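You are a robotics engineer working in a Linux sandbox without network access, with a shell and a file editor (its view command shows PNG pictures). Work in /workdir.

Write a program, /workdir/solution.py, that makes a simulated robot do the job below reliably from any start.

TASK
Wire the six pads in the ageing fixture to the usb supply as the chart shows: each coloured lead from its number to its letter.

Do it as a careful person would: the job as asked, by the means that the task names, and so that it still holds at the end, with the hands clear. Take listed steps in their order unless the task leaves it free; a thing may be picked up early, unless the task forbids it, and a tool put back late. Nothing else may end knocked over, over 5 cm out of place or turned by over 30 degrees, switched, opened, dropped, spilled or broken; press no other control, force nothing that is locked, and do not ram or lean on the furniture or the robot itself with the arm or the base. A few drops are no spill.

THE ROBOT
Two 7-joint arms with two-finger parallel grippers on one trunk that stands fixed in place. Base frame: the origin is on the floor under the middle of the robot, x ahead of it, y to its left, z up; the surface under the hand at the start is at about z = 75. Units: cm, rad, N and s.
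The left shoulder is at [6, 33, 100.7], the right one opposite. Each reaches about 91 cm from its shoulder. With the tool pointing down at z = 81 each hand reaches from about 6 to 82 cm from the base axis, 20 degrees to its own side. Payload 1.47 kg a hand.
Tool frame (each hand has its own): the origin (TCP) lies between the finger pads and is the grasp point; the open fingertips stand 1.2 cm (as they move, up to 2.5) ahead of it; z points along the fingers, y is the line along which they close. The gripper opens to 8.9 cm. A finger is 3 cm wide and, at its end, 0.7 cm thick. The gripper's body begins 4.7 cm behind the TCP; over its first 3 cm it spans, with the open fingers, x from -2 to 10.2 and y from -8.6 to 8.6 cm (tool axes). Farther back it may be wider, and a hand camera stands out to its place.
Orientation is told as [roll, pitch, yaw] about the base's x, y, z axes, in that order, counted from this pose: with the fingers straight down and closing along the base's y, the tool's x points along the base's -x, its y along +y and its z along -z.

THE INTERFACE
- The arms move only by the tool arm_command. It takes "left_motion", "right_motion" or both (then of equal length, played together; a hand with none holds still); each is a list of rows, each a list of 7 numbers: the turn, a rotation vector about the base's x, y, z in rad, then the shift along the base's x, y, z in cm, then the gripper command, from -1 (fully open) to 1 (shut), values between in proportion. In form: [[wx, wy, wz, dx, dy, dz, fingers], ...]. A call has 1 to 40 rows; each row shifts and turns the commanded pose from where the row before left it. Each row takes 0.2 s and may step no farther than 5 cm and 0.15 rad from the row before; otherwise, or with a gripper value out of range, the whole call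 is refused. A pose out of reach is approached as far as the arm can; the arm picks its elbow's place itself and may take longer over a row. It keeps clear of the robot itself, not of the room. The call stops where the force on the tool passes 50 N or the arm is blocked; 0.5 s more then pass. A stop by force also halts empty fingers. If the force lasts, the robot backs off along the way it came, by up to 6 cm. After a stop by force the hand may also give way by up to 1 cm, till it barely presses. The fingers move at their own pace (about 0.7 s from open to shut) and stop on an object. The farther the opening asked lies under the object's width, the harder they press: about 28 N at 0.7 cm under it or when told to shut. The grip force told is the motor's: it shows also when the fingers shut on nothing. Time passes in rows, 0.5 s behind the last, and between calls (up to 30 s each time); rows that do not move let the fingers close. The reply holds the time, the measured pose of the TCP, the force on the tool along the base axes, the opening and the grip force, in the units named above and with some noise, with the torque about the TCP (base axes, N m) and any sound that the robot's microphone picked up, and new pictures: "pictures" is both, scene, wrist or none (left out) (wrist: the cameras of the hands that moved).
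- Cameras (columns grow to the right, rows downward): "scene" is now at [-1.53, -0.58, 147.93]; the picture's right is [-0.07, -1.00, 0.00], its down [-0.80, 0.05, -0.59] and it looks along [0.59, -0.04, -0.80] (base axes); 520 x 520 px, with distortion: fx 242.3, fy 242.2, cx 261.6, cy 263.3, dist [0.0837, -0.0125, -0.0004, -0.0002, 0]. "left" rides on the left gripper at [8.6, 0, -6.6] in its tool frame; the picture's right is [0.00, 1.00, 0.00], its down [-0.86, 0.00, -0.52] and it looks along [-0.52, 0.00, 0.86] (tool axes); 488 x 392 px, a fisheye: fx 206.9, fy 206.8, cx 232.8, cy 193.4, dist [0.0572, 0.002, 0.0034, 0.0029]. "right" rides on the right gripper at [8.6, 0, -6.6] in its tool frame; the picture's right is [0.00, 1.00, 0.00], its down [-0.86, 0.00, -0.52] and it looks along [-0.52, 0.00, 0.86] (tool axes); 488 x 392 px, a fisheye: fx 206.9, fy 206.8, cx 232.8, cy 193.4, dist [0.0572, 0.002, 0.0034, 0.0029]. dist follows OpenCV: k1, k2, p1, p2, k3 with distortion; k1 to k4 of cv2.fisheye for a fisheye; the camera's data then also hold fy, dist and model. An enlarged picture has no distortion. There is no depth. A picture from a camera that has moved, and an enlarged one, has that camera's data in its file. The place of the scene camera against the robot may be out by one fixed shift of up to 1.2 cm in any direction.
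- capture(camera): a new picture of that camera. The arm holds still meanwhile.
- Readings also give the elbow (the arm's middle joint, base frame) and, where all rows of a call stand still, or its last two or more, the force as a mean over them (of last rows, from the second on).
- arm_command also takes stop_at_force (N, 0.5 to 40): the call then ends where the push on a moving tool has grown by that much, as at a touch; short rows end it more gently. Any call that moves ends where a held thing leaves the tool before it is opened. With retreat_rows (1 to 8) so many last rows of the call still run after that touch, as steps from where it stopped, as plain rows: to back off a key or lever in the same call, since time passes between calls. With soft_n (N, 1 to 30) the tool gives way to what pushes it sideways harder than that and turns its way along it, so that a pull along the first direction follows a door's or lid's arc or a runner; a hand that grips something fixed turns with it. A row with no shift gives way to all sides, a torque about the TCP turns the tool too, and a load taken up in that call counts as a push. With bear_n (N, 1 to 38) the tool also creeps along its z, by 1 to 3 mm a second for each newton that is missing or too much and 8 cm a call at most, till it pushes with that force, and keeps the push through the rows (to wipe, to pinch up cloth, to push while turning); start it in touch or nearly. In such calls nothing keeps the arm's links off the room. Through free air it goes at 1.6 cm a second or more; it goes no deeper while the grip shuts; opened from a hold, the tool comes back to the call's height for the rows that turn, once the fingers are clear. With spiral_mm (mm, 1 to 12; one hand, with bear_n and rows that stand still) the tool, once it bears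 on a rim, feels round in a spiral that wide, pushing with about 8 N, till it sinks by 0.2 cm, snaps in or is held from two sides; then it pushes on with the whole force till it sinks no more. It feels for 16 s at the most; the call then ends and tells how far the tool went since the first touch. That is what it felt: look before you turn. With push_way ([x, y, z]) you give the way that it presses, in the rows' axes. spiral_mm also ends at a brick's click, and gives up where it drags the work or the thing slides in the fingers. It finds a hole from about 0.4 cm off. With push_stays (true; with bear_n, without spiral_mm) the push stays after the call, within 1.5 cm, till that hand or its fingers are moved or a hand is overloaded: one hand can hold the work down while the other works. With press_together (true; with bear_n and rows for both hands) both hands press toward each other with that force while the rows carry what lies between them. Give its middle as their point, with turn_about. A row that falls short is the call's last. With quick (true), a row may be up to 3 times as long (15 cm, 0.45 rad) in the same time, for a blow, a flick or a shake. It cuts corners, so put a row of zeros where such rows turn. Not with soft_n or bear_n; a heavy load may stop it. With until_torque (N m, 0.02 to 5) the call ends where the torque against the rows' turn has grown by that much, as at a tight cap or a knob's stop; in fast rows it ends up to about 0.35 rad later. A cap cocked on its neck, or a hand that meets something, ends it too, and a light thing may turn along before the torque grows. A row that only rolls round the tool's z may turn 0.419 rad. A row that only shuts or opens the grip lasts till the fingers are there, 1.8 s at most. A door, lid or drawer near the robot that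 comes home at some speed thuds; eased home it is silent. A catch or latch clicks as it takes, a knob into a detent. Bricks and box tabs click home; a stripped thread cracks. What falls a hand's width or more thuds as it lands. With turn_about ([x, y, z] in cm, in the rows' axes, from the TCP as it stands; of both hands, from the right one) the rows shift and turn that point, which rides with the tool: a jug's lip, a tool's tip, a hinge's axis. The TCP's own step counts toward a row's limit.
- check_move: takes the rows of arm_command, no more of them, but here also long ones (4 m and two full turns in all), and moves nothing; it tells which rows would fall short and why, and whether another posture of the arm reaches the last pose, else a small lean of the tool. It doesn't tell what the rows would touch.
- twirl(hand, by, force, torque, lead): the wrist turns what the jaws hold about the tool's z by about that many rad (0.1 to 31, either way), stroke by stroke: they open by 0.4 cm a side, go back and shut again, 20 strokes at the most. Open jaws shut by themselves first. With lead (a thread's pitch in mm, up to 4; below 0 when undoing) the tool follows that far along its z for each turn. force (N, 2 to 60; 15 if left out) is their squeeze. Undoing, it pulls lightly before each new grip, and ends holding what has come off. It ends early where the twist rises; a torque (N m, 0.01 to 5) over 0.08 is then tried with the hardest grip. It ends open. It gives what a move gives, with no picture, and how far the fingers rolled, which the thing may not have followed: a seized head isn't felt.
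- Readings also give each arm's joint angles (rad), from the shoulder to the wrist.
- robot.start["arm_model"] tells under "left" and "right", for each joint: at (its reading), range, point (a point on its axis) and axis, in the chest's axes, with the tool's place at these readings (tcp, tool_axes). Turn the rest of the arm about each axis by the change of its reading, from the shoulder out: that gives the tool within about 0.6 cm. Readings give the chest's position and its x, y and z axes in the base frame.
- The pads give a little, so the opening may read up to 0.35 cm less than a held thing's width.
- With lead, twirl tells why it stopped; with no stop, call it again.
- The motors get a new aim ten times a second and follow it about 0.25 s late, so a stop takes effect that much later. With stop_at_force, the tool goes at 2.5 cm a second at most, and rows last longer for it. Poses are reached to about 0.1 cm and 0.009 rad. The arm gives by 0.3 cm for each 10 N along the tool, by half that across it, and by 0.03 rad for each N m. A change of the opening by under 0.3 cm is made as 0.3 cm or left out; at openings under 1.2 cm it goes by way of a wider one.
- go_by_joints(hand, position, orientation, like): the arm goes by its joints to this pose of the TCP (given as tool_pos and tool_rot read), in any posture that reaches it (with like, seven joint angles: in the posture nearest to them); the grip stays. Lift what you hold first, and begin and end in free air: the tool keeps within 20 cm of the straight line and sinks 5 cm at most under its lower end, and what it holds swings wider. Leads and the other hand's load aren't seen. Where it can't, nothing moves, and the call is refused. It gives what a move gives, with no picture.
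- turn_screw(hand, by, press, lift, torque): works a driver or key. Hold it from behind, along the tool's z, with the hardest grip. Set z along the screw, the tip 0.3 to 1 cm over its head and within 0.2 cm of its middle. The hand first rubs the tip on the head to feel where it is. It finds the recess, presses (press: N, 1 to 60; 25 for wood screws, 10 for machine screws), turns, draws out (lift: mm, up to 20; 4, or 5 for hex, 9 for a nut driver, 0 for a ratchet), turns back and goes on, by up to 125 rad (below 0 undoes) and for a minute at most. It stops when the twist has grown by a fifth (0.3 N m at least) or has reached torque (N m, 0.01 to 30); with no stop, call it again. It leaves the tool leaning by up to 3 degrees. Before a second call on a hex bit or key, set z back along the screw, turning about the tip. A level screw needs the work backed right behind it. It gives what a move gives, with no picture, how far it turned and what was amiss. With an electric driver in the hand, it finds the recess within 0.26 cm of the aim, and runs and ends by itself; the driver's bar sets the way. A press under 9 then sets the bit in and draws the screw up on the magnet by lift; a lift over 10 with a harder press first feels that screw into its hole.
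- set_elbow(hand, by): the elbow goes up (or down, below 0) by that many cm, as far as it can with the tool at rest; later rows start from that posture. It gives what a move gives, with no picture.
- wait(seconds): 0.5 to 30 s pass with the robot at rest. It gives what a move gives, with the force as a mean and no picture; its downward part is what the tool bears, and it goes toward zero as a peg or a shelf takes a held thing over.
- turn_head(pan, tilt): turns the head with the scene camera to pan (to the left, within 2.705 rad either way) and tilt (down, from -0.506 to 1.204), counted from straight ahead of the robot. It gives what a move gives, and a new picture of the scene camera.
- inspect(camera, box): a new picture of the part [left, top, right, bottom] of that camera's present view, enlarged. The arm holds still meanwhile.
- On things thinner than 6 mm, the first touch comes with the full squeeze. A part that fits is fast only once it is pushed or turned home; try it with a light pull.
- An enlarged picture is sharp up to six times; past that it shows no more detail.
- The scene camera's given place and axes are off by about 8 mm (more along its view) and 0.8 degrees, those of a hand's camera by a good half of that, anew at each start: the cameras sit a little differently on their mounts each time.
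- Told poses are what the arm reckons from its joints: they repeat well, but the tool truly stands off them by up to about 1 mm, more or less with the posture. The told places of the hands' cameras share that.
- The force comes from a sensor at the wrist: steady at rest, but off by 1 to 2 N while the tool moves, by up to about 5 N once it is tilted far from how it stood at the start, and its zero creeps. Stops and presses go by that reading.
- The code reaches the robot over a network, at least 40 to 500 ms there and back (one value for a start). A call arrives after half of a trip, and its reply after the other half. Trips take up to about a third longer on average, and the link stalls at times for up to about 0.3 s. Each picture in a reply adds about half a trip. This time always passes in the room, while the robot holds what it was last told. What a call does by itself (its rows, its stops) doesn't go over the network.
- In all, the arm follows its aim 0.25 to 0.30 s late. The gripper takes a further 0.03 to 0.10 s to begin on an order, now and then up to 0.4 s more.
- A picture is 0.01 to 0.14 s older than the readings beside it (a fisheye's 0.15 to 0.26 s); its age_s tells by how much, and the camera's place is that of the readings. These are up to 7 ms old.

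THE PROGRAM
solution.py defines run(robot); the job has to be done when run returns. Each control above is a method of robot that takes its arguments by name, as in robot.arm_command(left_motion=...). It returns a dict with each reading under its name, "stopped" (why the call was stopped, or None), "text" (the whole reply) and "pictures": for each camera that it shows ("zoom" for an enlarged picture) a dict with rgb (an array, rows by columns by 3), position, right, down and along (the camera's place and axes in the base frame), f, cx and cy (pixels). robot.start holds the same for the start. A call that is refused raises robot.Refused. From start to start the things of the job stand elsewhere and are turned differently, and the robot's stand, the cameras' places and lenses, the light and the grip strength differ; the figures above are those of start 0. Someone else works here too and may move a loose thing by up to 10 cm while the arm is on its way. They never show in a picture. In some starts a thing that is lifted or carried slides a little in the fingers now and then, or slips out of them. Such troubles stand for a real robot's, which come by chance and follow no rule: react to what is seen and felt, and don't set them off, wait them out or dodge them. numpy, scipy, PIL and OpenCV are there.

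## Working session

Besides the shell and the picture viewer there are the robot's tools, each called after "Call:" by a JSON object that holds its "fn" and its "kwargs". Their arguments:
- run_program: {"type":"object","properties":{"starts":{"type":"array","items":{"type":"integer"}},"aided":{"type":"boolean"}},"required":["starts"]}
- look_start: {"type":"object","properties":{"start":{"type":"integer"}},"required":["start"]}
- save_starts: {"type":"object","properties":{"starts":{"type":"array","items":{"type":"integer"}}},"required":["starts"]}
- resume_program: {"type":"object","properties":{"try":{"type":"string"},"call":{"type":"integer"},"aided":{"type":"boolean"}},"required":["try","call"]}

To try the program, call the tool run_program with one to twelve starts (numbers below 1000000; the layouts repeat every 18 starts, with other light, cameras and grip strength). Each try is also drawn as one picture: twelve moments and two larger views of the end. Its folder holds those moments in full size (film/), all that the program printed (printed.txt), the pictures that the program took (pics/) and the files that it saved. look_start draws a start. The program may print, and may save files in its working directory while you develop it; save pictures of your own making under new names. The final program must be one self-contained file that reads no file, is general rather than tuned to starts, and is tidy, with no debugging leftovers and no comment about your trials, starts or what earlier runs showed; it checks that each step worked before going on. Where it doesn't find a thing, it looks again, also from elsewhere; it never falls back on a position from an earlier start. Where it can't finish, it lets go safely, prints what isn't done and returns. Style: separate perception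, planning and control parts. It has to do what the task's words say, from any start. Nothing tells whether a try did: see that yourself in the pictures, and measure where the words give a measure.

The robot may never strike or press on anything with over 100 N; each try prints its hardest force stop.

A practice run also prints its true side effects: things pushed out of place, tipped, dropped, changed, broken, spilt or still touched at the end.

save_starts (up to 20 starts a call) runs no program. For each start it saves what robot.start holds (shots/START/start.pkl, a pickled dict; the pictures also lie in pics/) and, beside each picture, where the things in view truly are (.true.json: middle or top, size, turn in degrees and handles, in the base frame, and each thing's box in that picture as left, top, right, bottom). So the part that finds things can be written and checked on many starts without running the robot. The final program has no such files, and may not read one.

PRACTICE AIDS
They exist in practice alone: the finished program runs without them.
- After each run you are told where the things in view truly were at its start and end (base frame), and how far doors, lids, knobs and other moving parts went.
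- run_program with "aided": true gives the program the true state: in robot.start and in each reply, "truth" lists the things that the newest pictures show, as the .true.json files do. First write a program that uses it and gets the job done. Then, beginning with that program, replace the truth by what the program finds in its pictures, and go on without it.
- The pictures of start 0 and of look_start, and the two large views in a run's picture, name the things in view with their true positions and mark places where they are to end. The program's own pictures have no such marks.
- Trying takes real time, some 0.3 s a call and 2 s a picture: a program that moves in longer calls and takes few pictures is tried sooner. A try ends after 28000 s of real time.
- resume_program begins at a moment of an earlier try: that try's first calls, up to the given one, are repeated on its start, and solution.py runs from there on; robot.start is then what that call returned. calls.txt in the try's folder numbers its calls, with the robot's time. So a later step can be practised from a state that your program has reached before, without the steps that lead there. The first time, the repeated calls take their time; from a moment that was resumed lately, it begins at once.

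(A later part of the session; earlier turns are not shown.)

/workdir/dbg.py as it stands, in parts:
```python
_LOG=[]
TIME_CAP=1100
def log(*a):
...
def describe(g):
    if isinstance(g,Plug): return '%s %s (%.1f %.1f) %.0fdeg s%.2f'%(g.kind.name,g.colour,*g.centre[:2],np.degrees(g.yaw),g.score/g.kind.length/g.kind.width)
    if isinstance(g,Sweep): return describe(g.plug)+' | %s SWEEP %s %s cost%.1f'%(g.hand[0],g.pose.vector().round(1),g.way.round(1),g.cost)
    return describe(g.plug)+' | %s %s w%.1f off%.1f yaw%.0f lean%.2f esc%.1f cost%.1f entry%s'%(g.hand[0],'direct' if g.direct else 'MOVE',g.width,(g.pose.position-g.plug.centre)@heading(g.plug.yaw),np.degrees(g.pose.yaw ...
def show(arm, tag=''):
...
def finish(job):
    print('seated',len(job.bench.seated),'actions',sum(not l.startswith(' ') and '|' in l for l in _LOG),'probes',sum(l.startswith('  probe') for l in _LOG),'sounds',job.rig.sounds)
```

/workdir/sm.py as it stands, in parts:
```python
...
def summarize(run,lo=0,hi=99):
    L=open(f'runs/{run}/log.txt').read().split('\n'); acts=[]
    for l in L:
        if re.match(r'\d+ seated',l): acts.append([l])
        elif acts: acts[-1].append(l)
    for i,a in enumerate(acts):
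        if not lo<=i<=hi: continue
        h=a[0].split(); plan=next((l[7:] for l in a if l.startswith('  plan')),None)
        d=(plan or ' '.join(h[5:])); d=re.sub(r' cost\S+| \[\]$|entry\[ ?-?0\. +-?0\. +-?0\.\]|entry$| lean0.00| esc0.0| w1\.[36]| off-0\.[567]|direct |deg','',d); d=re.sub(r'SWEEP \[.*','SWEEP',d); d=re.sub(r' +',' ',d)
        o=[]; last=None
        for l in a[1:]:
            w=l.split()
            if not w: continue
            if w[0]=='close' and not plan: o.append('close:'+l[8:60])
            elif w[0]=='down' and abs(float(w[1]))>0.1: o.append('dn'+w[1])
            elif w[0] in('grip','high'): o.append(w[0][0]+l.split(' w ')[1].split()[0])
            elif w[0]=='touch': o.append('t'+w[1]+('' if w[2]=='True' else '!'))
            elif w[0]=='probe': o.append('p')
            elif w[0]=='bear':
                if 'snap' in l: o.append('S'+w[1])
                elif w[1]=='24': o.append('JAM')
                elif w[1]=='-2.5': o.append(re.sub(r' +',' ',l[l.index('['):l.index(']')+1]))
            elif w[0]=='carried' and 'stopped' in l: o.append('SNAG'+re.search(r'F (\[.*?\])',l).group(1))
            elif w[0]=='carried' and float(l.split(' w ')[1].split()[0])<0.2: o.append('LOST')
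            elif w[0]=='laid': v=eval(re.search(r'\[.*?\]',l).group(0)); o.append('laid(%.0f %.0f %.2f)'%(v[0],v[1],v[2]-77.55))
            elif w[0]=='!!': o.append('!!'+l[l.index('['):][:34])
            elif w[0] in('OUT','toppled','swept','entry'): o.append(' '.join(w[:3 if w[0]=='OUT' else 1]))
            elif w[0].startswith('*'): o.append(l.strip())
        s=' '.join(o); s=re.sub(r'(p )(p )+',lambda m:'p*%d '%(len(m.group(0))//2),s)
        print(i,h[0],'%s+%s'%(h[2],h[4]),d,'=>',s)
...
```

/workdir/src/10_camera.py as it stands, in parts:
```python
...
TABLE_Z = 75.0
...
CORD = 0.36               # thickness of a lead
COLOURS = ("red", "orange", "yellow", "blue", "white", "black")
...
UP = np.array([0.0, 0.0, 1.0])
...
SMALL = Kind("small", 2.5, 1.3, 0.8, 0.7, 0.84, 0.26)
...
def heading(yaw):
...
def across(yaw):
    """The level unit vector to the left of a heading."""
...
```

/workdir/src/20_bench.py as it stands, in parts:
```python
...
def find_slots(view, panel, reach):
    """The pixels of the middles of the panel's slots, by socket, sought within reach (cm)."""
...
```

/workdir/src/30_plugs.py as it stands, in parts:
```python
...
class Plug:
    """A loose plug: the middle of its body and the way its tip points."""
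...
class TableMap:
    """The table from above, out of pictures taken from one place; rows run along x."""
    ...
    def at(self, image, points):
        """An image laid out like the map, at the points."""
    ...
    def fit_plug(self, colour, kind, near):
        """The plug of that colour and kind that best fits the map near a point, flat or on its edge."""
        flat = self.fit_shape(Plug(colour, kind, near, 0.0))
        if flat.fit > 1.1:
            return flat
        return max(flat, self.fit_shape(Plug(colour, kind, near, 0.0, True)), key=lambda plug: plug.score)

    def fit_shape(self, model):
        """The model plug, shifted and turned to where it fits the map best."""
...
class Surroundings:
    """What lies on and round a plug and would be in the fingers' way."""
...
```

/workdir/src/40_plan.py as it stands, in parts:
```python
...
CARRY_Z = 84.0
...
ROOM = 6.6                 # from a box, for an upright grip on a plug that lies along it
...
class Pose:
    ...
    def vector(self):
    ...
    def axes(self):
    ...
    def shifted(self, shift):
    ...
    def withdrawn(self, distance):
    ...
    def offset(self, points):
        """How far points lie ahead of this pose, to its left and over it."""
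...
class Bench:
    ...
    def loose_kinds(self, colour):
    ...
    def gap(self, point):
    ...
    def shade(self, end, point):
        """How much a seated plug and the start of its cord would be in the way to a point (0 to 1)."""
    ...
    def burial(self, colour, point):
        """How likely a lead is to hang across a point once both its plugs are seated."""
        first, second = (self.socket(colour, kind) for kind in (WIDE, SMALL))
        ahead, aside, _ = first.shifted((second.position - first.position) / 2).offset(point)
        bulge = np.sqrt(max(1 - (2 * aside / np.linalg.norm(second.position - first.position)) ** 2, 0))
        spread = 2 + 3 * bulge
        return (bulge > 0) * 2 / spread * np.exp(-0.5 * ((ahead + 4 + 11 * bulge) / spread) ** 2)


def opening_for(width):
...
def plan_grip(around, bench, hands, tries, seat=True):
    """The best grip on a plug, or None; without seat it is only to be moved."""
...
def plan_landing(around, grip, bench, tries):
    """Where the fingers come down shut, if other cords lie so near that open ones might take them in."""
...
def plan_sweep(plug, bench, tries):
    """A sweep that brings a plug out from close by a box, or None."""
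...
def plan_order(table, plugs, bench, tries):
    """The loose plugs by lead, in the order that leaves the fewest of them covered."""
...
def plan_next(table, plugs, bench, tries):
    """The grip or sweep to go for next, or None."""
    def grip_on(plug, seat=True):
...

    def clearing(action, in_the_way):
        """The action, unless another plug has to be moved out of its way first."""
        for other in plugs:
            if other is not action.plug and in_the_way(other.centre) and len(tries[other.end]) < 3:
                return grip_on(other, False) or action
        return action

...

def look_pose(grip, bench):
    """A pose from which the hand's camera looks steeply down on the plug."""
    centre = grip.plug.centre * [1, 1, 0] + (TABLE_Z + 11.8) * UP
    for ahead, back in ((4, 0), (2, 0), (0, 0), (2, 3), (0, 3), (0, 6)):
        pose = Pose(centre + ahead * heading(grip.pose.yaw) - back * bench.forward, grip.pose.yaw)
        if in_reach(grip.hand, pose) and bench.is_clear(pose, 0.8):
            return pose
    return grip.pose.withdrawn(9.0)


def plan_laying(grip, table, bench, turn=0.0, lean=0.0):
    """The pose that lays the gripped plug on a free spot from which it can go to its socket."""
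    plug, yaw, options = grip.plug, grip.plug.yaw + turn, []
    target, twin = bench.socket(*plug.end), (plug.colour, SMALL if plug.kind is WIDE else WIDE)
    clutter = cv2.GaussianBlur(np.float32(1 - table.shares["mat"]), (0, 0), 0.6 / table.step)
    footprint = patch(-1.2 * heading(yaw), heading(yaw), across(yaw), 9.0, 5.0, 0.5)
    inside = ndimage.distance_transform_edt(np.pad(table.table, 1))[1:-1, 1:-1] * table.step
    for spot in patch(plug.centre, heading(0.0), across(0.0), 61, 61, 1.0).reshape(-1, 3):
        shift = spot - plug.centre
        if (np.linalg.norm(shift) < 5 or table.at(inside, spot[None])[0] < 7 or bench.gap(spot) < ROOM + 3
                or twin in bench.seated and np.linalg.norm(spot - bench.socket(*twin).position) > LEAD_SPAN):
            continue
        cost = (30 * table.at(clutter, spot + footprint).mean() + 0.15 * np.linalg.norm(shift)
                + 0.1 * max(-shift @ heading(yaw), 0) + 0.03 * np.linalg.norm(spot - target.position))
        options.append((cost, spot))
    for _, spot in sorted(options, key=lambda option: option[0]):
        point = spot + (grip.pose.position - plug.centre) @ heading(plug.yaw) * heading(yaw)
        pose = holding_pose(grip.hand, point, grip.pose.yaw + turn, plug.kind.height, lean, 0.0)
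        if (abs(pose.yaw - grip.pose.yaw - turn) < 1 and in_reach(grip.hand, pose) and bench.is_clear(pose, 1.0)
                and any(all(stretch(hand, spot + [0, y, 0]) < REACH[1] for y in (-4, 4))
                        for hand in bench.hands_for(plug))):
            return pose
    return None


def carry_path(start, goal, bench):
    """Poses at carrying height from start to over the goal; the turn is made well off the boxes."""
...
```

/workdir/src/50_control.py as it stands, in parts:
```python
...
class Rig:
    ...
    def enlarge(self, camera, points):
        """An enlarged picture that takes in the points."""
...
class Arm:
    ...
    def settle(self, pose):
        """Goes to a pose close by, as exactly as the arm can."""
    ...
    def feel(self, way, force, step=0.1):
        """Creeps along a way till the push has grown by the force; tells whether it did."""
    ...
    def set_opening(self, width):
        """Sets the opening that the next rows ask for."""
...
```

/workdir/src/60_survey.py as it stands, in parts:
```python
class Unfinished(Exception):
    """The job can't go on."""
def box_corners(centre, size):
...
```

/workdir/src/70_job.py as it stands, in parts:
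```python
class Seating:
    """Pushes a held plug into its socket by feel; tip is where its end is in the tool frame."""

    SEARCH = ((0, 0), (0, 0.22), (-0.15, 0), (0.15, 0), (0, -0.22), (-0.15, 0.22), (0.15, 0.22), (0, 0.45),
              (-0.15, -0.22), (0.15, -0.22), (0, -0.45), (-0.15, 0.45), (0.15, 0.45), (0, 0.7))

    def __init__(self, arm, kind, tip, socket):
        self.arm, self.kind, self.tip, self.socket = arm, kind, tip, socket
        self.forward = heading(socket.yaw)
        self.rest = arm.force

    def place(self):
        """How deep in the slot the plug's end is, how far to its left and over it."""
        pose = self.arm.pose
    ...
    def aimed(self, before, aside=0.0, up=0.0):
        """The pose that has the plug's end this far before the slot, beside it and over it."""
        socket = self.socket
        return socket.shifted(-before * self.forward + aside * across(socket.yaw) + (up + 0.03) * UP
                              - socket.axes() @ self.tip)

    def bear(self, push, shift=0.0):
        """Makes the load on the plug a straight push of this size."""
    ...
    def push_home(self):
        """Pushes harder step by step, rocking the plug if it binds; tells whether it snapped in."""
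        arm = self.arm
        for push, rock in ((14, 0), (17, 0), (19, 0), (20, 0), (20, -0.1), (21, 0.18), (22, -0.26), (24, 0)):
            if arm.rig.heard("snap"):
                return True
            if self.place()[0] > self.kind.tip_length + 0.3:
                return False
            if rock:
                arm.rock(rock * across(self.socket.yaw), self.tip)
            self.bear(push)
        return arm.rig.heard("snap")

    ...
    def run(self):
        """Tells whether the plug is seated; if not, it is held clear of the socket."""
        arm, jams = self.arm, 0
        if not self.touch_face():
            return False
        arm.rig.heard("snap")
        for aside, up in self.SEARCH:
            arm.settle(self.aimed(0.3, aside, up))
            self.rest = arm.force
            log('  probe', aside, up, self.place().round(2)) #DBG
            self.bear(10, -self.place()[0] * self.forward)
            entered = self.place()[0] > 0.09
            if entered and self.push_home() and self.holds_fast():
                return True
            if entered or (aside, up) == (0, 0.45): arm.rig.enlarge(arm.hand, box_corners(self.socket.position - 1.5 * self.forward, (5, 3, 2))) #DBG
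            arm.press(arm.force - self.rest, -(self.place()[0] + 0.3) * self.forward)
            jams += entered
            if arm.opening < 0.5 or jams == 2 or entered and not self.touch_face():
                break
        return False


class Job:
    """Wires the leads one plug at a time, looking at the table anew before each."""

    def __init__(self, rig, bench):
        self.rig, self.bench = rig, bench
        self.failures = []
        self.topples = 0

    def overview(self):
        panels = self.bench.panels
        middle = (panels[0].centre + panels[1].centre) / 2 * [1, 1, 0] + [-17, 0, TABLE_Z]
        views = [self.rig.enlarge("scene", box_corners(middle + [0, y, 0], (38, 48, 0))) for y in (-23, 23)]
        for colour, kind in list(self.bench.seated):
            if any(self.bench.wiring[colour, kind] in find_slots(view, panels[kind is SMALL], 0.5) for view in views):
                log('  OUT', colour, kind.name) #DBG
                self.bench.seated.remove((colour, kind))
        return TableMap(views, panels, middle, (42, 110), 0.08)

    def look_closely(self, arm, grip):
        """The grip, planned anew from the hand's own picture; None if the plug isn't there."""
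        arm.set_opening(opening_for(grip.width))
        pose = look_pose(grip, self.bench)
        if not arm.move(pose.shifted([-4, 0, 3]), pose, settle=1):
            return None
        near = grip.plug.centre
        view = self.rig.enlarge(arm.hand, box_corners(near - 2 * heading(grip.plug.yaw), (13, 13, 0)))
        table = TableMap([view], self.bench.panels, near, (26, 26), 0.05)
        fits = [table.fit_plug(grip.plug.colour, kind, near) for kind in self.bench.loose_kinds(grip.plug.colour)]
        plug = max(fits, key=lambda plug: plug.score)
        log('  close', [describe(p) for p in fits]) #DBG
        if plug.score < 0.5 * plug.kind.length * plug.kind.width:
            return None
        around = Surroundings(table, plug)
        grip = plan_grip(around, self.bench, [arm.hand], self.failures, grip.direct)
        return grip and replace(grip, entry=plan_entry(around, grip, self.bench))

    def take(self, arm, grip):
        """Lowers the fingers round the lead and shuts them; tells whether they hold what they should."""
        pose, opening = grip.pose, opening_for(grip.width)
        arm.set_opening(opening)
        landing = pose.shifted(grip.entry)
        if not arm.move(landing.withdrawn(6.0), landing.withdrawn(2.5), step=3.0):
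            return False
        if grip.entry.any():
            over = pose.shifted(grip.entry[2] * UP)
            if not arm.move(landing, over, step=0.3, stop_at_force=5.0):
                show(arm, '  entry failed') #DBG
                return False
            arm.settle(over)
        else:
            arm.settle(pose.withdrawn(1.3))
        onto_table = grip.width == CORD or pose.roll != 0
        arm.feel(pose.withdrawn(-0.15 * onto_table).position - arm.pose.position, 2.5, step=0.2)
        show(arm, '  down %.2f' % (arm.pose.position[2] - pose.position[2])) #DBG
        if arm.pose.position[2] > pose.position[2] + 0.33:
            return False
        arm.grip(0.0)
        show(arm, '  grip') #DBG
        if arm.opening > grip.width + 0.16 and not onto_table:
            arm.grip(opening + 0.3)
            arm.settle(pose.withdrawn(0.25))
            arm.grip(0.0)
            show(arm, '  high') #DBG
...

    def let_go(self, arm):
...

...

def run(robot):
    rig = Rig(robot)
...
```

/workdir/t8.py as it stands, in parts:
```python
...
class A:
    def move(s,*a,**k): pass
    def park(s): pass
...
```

View /workdir/view/a.png

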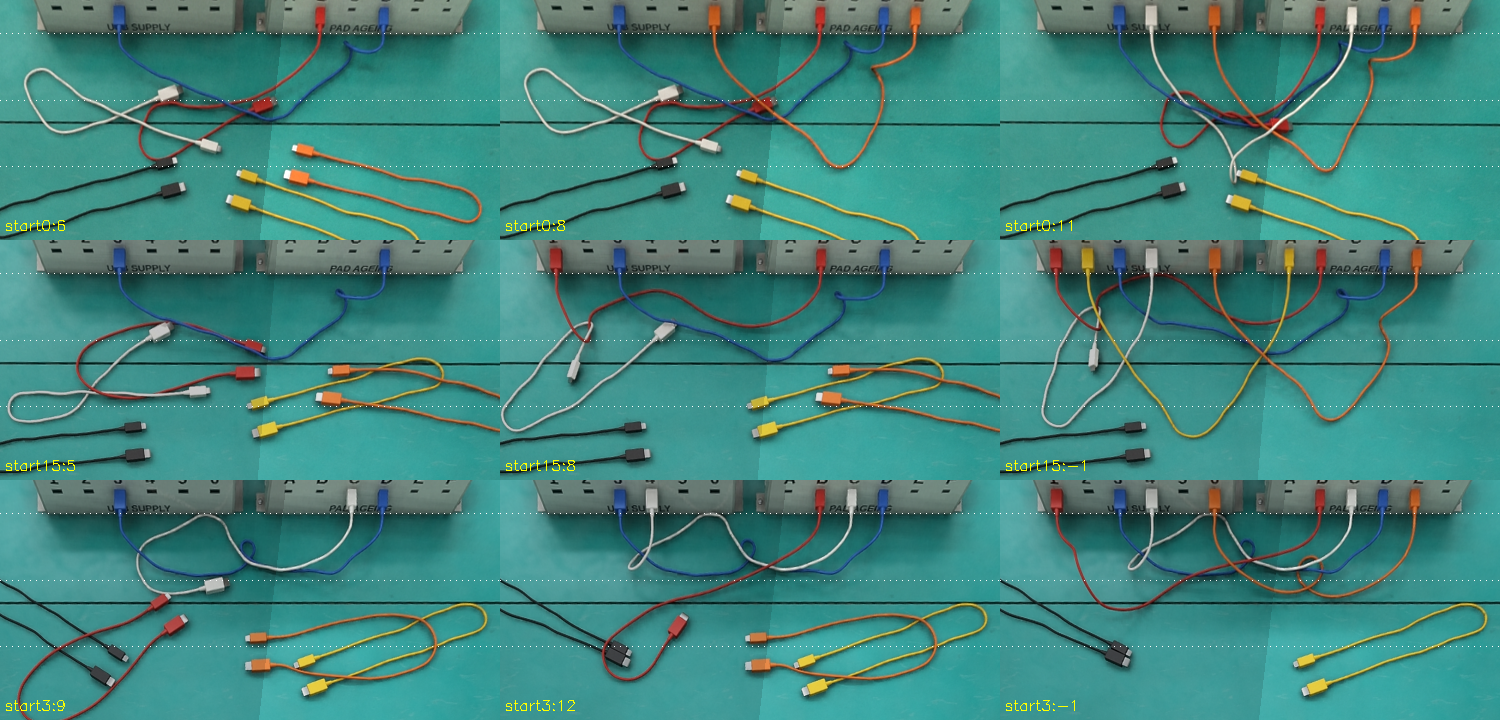

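```bash
cd /workdir && python3 - <<'E'
def sub(path,old,new,count=1):
    s=open(path).read(); assert old in s,(path,old[:60]); open(path,'w').write(s.replace(old,new,count))
p='src/30_plugs.py'
sub(p,'''        if flat.fit > 1.1:
            return flat
        return max(flat, self.fit_shape(Plug(colour, kind, near, 0.0, True)), key=lambda plug: plug.score)
''','''        if flat.fit > 0.95:
            return flat
        on_edge = self.fit_shape(Plug(colour, kind, near, 0.0, True))
        return on_edge if on_edge.score > flat.score + 0.6 else flat
''')
p='src/40_plan.py'
sub(p,'''        bulge = np.sqrt(max(1 - (2 * aside / np.linalg.norm(second.position - first.position)) ** 2, 0))
        spread = 2 + 3 * bulge
        return (bulge > 0) * 2 / spread * np.exp(-0.5 * ((ahead + 4 + 11 * bulge) / spread) ** 2)
''','''        span = np.linalg.norm(second.position - first.position)
        sag = 0.6 * (52 - span) * max(1 - (2 * aside / span) ** 2, 0) ** 0.7
        spread = 2 + 0.25 * sag
        return (sag > 0) * 2 / spread * np.exp(-0.5 * ((ahead + 4 + sag) / spread) ** 2)
''')
s=open(p).read()
a=s.index('    def clearing(action'); b=s.index('def look_pose')
s=s[:a]+'''    def move_first(in_the_way):
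        """A grip that moves one of these plugs aside, or None."""
        grips = (grip_on(plug, False) for plug in in_the_way if len(tries[plug.end]) < 3)
        return next((grip for grip in grips if grip), None)

    def first_cost(grip, lead):
        socket, cost = bench.socket(*grip.plug.end), 0.3 * grip.cost
        for twin in lead:
            if twin is not grip.plug:
                cost += (0.4 * max(np.linalg.norm(twin.centre - socket.position) - 28, 0)
                         + 1.5 * (bench.gap(twin.centre) < bench.gap(grip.plug.centre))
                         + 8 * bench.shade(grip.plug.end, twin.centre))
        return cost

    for plug in sorted(plugs, key=lambda plug: bench.gap(plug.centre)):
        if bench.gap(plug.centre) < ROOM and len(tries[plug.end]) < 8:
            grip, sweep = grip_on(plug), plan_sweep(plug, bench, tries[plug.end])
            if sweep and (grip is None or grip.width == CORD):
                return move_first(other for other in plugs if other is not plug
                                  and np.linalg.norm(other.centre - plug.centre - sweep.way) < 4.0) or sweep
            if grip and not grip.direct:
                return grip
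    leads = plan_order(table, plugs, bench, tries)
    shaded = move_first(other for first, second in combinations(leads, 2) for other in second
                        if any(bench.shade(plug.end, other.centre) > 0.75 for plug in first))
    if shaded:
        return shaded
    for lead in leads:
        grips = [grip for grip in map(grip_on, lead) if grip]
        if grips:
            return min(grips, key=lambda grip: first_cost(grip, lead))
    return None


'''+s[b:]
open(p,'w').write(s)
sub(p,'''    inside = ndimage''','''    others = sum(table.shares[colour] for colour in COLOURS if colour not in (plug.colour, "black"))
    inside = ndimage''')
sub(p,'''        cost = (30 * table.at(clutter, spot + footprint).mean() + 0.15 * np.linalg.norm(shift)
''','''        crossed = table.at(others, np.linspace(plug.centre, spot, 60)).mean() / CORD
        cost = (30 * table.at(clutter, spot + footprint).mean() + (0.15 + 0.6 * crossed) * np.linalg.norm(shift)
''')

p='src/70_job.py'
s=open(p).read()
s=s.replace('''    SEARCH = ((0, 0), (0, 0.22), (-0.15, 0), (0.15, 0), (0, -0.22), (-0.15, 0.22), (0.15, 0.22), (0, 0.45),
              (-0.15, -0.22), (0.15, -0.22), (0, -0.45), (-0.15, 0.45), (0.15, 0.45), (0, 0.7))
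''','''    SEARCH = sorted(product((0, -0.15, 0.15), (0, 0.24, -0.24, 0.48, -0.48, 0.72)),
                    key=lambda spot: np.hypot(spot[0] / 0.08, (spot[1] - 0.03) / 0.26))
''')
s=s.replace('(up + 0.03) * UP','(up - 0.03) * UP')
s=s.replace('''            self.bear(10, -self.place()[0] * self.forward)
            entered = self.place()[0] > 0.09
''','''            self.bear(12, -self.place()[0] * self.forward)
            entered = self.place()[0] > 0.08
''')
s=s.replace('for push, rock in ((14, 0), (17, 0), (19, 0)','for push, rock in ((15, 0), (17, 0), (19, 0)')
a=s.index('class Job:'); b=s.index('def run(robot)')
s=s[:a]+'''class Job:
    """Wires the leads one plug at a time, looking at the table anew before each."""

    def __init__(self, rig, bench):
        self.rig, self.bench = rig, bench
        self.tries = defaultdict(list)
        self.rolls = defaultdict(int)

    def overview(self):
        panels = self.bench.panels
        middle = (panels[0].centre + panels[1].centre) / 2 * [1, 1, 0] + [-17, 0, TABLE_Z]
        views = [self.rig.enlarge("scene", box_corners(middle + [0, y, 0], (38, 48, 0))) for y in (-23, 23)]
        for colour, kind in list(self.bench.seated):
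            if any(self.bench.wiring[colour, kind] in find_slots(view, panels[kind is SMALL], 0.5) for view in views):
                log('  OUT', colour, kind.name) #DBG
                self.bench.seated.remove((colour, kind))
        return TableMap(views, panels, middle, (42, 110), 0.08)

    def look_closely(self, arm, grip):
        """The grip, planned anew from the hand's own picture; None if the plug isn't there."""
        arm.set_opening(opening_for(grip.width))
        pose = look_pose(grip, self.bench)
        if not arm.move(pose.shifted([-4, 0, 3]), pose, settle=1):
            return None
        near = grip.plug.centre
        view = self.rig.enlarge(arm.hand, box_corners(near - 2 * heading(grip.plug.yaw), (13, 13, 0)))
        table = TableMap([view], self.bench.panels, near, (26, 26), 0.05)
        fits = [table.fit_plug(grip.plug.colour, kind, near) for kind in self.bench.loose_kinds(grip.plug.colour)]
        plug = max(fits, key=lambda plug: plug.score)
        log('  close', [describe(p) for p in fits]) #DBG
        if plug.fit < 0.5:
            return None
        around, tries = Surroundings(table, plug), self.tries[plug.end]
        grip = plan_grip(around, self.bench, [arm.hand], tries, grip.direct)
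        return grip and replace(grip, landing=plan_landing(around, grip, self.bench, tries))

    def reach_round(self, arm, grip):
        """Brings the open fingers to just over the lead; among other cords they come in shut."""
        hover = grip.hover()
        landing = grip.landing or hover
        arm.set_opening(0.0 if grip.landing else opening_for(grip.width))
        if not arm.move(landing.withdrawn(5.0), landing.withdrawn(1.5 if grip.landing else 0.5), step=3.0):
            return False
        if grip.landing:
            arm.feel(landing.position - arm.pose.position, 2.5, step=0.25)
            show(arm, '  landed %.2f' % (arm.pose.position[2] - landing.position[2])) #DBG
            hover = hover.shifted(max(arm.pose.position[2] - landing.position[2], 0.0) * UP)
            if not arm.move(hover, step=0.3, stop_at_force=3.0):
                show(arm, '  entry failed') #DBG
                return False
            arm.grip(opening_for(grip.width))
        arm.settle(hover.withdrawn(0.0 if grip.landing else 0.4))
        return True

    def take(self, arm, grip):
        """Lowers the fingers round the lead and shuts them; gives the width of what they hold."""
        pose = grip.pose
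        if not self.reach_round(arm, grip):
            return 0.0
        onto_table = grip.width == CORD or pose.roll != 0
        arm.feel(pose.withdrawn(-0.15 * onto_table).position - arm.pose.position, 2.5, step=0.2)
        show(arm, '  down %.2f' % (arm.pose.position[2] - pose.position[2])) #DBG
        arm.grip(0.0)
        show(arm, '  grip') #DBG
        if arm.opening > grip.width + 0.14 and not onto_table:
            arm.grip(opening_for(grip.width) + 0.3)
            arm.settle(arm.pose.withdrawn(0.25))
            arm.grip(0.0)
            show(arm, '  high') #DBG
        return arm.opening

    def let_go(self, arm):
        if arm.fingers > 0:
            arm.grip(max(arm.opening + 0.7, 1.3))
        arm.move(arm.pose.withdrawn(5.0), step=1.5)

    def carry(self, arm, poses):
        """Carries the held lead through the poses, giving way to a snag; tells whether it got there."""
        width = arm.opening
        for pose in poses:
            arrived = (arm.move(pose, step=0.5, stop_at_force=3.5)
                       or abs(arm.opening - width) < 0.2 and arm.move(pose, step=0.25, stop_at_force=3.5))
            show(arm, '  carried') #DBG
            if not arrived or abs(arm.opening - width) > 0.2:
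                return False
        return True

    def lay_down(self, arm, grip, table, turn=0.0, lean=0.0):
        """Lays the held plug on a free spot."""
        goal = (plan_laying(grip, table, self.bench, turn, lean) or plan_laying(grip, table, self.bench, -turn, lean)
                or grip.pose)
        log('  lay', goal.vector().round(1)) #DBG
        if not self.carry(arm, carry_path(arm.pose, goal, self.bench)):
            goal = replace(arm.pose, position=arm.pose.position * [1, 1, 0] + grip.pose.position[2] * UP)
        if arm.opening > 0.5:
            arm.move(goal.shifted(1.2 * UP), step=0.5, stop_at_force=3.0)
            arm.feel((goal.position[2] - arm.pose.position[2]) * UP, 2.5, step=0.2)
        show(arm, '  laid') #DBG

    def roll_over(self, arm, grip, table):
        """Lays down a plug that was on its edge, tipped and turned another way each time."""
        count = self.rolls[grip.plug.end]
        self.rolls[grip.plug.end] += 1
        log('  *roll%d' % count) #DBG
        self.lay_down(arm, grip, table, (0.0, 0.0, 1.4, -1.4)[count % 4], 0.7 * (-1) ** count)

    def sweep(self, arm, sweep):
        """Brings the shut fingertips straight down behind a plug and draws it out from the box."""
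        arm.set_opening(0.0)
        if (arm.move(sweep.pose.withdrawn(12.0).shifted(2.0 * UP), sweep.pose.withdrawn(6.0).shifted(3.0 * UP))
                and arm.move(sweep.pose.shifted(2.0 * UP), step=0.5, stop_at_force=4.0)):
            arm.settle(sweep.pose.shifted(1.3 * UP))
            arm.feel(-1.5 * UP, 2.5, step=0.2)
            show(arm, '  down %.2f' % (arm.pose.position[2] - sweep.pose.position[2])) #DBG
            if arm.pose.position[2] < sweep.pose.position[2] + 0.6:
                arm.move(arm.pose.shifted(sweep.way), step=0.3, stop_at_force=8.0)
                show(arm, '  swept') #DBG
                arm.move(arm.pose.shifted(0.6 * self.bench.forward))
        arm.move(arm.pose.shifted(2.0 * UP), arm.pose.withdrawn(8.0), step=1.5)

    def seat(self, arm, grip, tip):
        """Carries the held plug to its socket and pushes it home; tells whether it is seated."""
        plug = grip.plug
        seating = Seating(arm, plug.kind, tip, self.bench.socket(*plug.end))
        if self.carry(arm, carry_path(arm.pose, seating.aimed(1.2), self.bench)) and seating.run():
            self.bench.seated.add(plug.end)
            panel = self.bench.panels[plug.kind is SMALL]
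            panel.centre = panel.centre + 0.6 * seating.place()[1] * across(panel.yaw)
            return True
        return False

    def handle(self, arm, grip, table):
        """Takes a plug and seats it, or else moves it to where that will be easier."""
        kind, width = grip.plug.kind, self.take(arm, grip)
        taken = arm.pose
        freed = taken.withdrawn(0.3).shifted(grip.escape + 0.15 * np.linalg.norm(grip.escape) * UP)
        way_up = [taken.withdrawn(0.3), freed][:1 + bool(grip.escape.any())] + [freed.withdrawn(CARRY_Z - freed.position[2])]
        tip = (grip.plug.centre - taken.position) @ taken.axes() * [1, 0, 1] - [kind.length / 2 + kind.tip_length, 0, 0]
        if grip.width == CORD:
            if abs(width - CORD) < 0.16:
                self.carry(arm, [taken.withdrawn(0.3), freed, taken.shifted(grip.escape)])
        elif abs(width - kind.width) < 0.14:
            lifted = self.carry(arm, way_up[-2:])
            self.snapshot(arm, grip, tip) #DBG
            deep = taken.position[2] < grip.pose.position[2] + 0.45
            if not (lifted and deep and grip.direct and self.seat(arm, grip, tip)) and arm.opening > 0.5:
                self.lay_down(arm, grip, table)
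        elif abs(width - kind.height) < 0.14:
            self.carry(arm, way_up[-2:])
            self.snapshot(arm, grip, tip) #DBG
            self.roll_over(arm, grip, table)
        self.let_go(arm)

    def snapshot(self, arm, grip, tip): #DBG
        pose = arm.pose #DBG
        view = self.rig.enlarge(arm.hand, pose.position + box_corners(np.array([0, 0, 1.5]), (6, 4, 3)) @ pose.axes().T) #DBG
        keep(view, hand=arm.hand, pose=pose.vector(), tip=tip, colour=grip.plug.colour, kind=grip.plug.kind.name, error=self.rig.errors[arm.hand], width=arm.opening) #DBG

    def run(self):
        bench = self.bench
        for _ in range(60):
            if self.rig.readings['time'] > TIME_CAP: break #DBG
            table = self.overview()
            if len(bench.seated) == len(bench.wiring):
                return
            plugs = [plug for colour in COLOURS if bench.loose_kinds(colour)
                     for plug in table.plugs(colour, bench.loose_kinds(colour))]
            action = plan_next(table, plugs, bench, self.tries)
            if action is None:
                raise Unfinished("no plug to take")
            log('%.0f' % self.rig.readings['time'], 'seated', len(bench.seated), 'seen', len(plugs), describe(action), self.rig.sounds) #DBG
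            self.rig.sounds = [] #DBG
            arm = self.rig.arms[action.hand]
            if isinstance(action, Sweep):
                self.sweep(arm, action)
            else:
                grip = self.look_closely(arm, action)
                if grip:
                    log('  plan', describe(grip)) #DBG
                    self.handle(arm, grip, table)
                    action = grip
            self.tries[action.plug.end].append(action)
            arm.park()
        self.overview() #DBG


'''+s[b:]
open(p,'w').write(s)
s=open('dbg.py').read()
s=s.replace("TIME_CAP=1100","TIME_CAP=1400\nimport pickle\ndef keep(view,**k):\n    n=sum(l[:1].isdigit() and ' seated ' in l for l in _LOG)-1; pickle.dump(dict(picture=view.picture,**k),open('hand%02d.pkl'%n,'wb'))")
s=s.replace("'%s %s (%.1f %.1f) %.0fdeg s%.2f'%(g.kind.name,g.colour,*g.centre[:2],np.degrees(g.yaw),g.score/g.kind.length/g.kind.width)","'%s %s (%.1f %.1f) %.0fdeg s%.2f%s'%(g.kind.name,g.colour,*g.centre[:2],np.degrees(g.yaw),g.fit,'E'*g.on_edge)")
s=s.replace("'' if g.entry is None else g.pose.offset(g.pose.position+g.entry).round(1))","'' if g.landing is None else g.hover().offset(g.landing.position)[:2].round(1))")
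s=s.replace(",'sounds',job.rig.sounds",",'pops',sum(l.startswith('  !!') and 'pop' in l for l in _LOG)")
open('dbg.py','w').write(s)
s=open('sm.py').read()
s=s.replace("            elif w[0] in('grip','high')","            elif w[0]=='landed' and abs(float(w[1]))>0.1: o.append('ld'+w[1])\n            elif w[0] in('grip','high')")
s=s.replace("d=re.sub(r' +',' ',d)\n","d=re.sub(r' +',' ',d); d=re.sub(r'\\((-?\\d+)\\.\\d (-?\\d+)\\.\\d\\) -?\\d+',r'\\1,\\2',d); d=d.replace('small ','s').replace('wide ','w').replace(' | ',' ').replace('entry','L').replace('yaw','y'); d=re.sub(r' s1\\.[1-9]\\d(?!E)','',d)\n")
s=s.replace("o.append(re.sub(r' +',' ',l[l.index('['):l.index(']')+1]))","v=[float(x) for x in l[l.index('[')+1:l.index(']')].split()]; o.append('[%.2f %.2f]'%tuple(v[1:]) if max(map(abs,v[1:]))>0.12 else '')")
open('sm.py','w').write(s)
E
./build.sh dbg.py && (for i in 0 1 3 6 7 8 13 15; do echo $i; done | xargs -P 2 -n 1 python3 t7.py | sort -n)
```

```text
0 7.5s 12(0) sblu:r* wblu:rM(-5,2) wblu:l sred:r wred:l sora:r wora:l swhi:r* wwhi:l wbla:r sbla:r syel:r wyel:l
1 6.3s 12(1) wblu:rM(-5,1) sblu:rS swhi:r* wwhi:r sblu:r wblu:l sred:r wred:l sora:r wora:r wbla:r sbla:r syel:r wyel:l
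3 6.8s 12(0) wwhi:rM*(-4,-8) swhi:rS swhi:r wwhi:r sblu:r* wblu:l wbla:r sbla:r sred:r wred:l syel:l wyel:l sora:r wora:l
6 6.4s 12(0) sblu:lM*(-8,0) wwhi:rM(-5,-0) swhi:rS swhi:r wwhi:l wblu:l sblu:l sora:r wora:l wbla:r sbla:r wred:l sred:r syel:l wyel:l
7 6.1s 12(1) sblu:l* wblu:l sred:r wred:l sora:r wora:l swhi:r* wwhi:r wbla:r sbla:r syel:l wyel:l
8 6.5s 12(0) sred:rM*(-9,2) sblu:lM*(-8,15) wred:l sred:r sora:r wora:l wbla:r sbla:r swhi:r* wwhi:l wblu:l sblu:l syel:l wyel:l
13 6.5s 12(0) sblu:r* wblu:rM(-5,20) wblu:l swhi:r* wwhi:rM(-5,1) wwhi:l sora:r wora:r wbla:r sbla:r wred:l sred:r syel:r wyel:rM(3,7) wyel:l
15 6.6s 12(0) wblu:lM(-4,6) sblu:rS sblu:r wblu:l sred:r wred:l syel:l wyel:l sora:r wora:l wbla:r sbla:r swhi:r* wwhi:r
```

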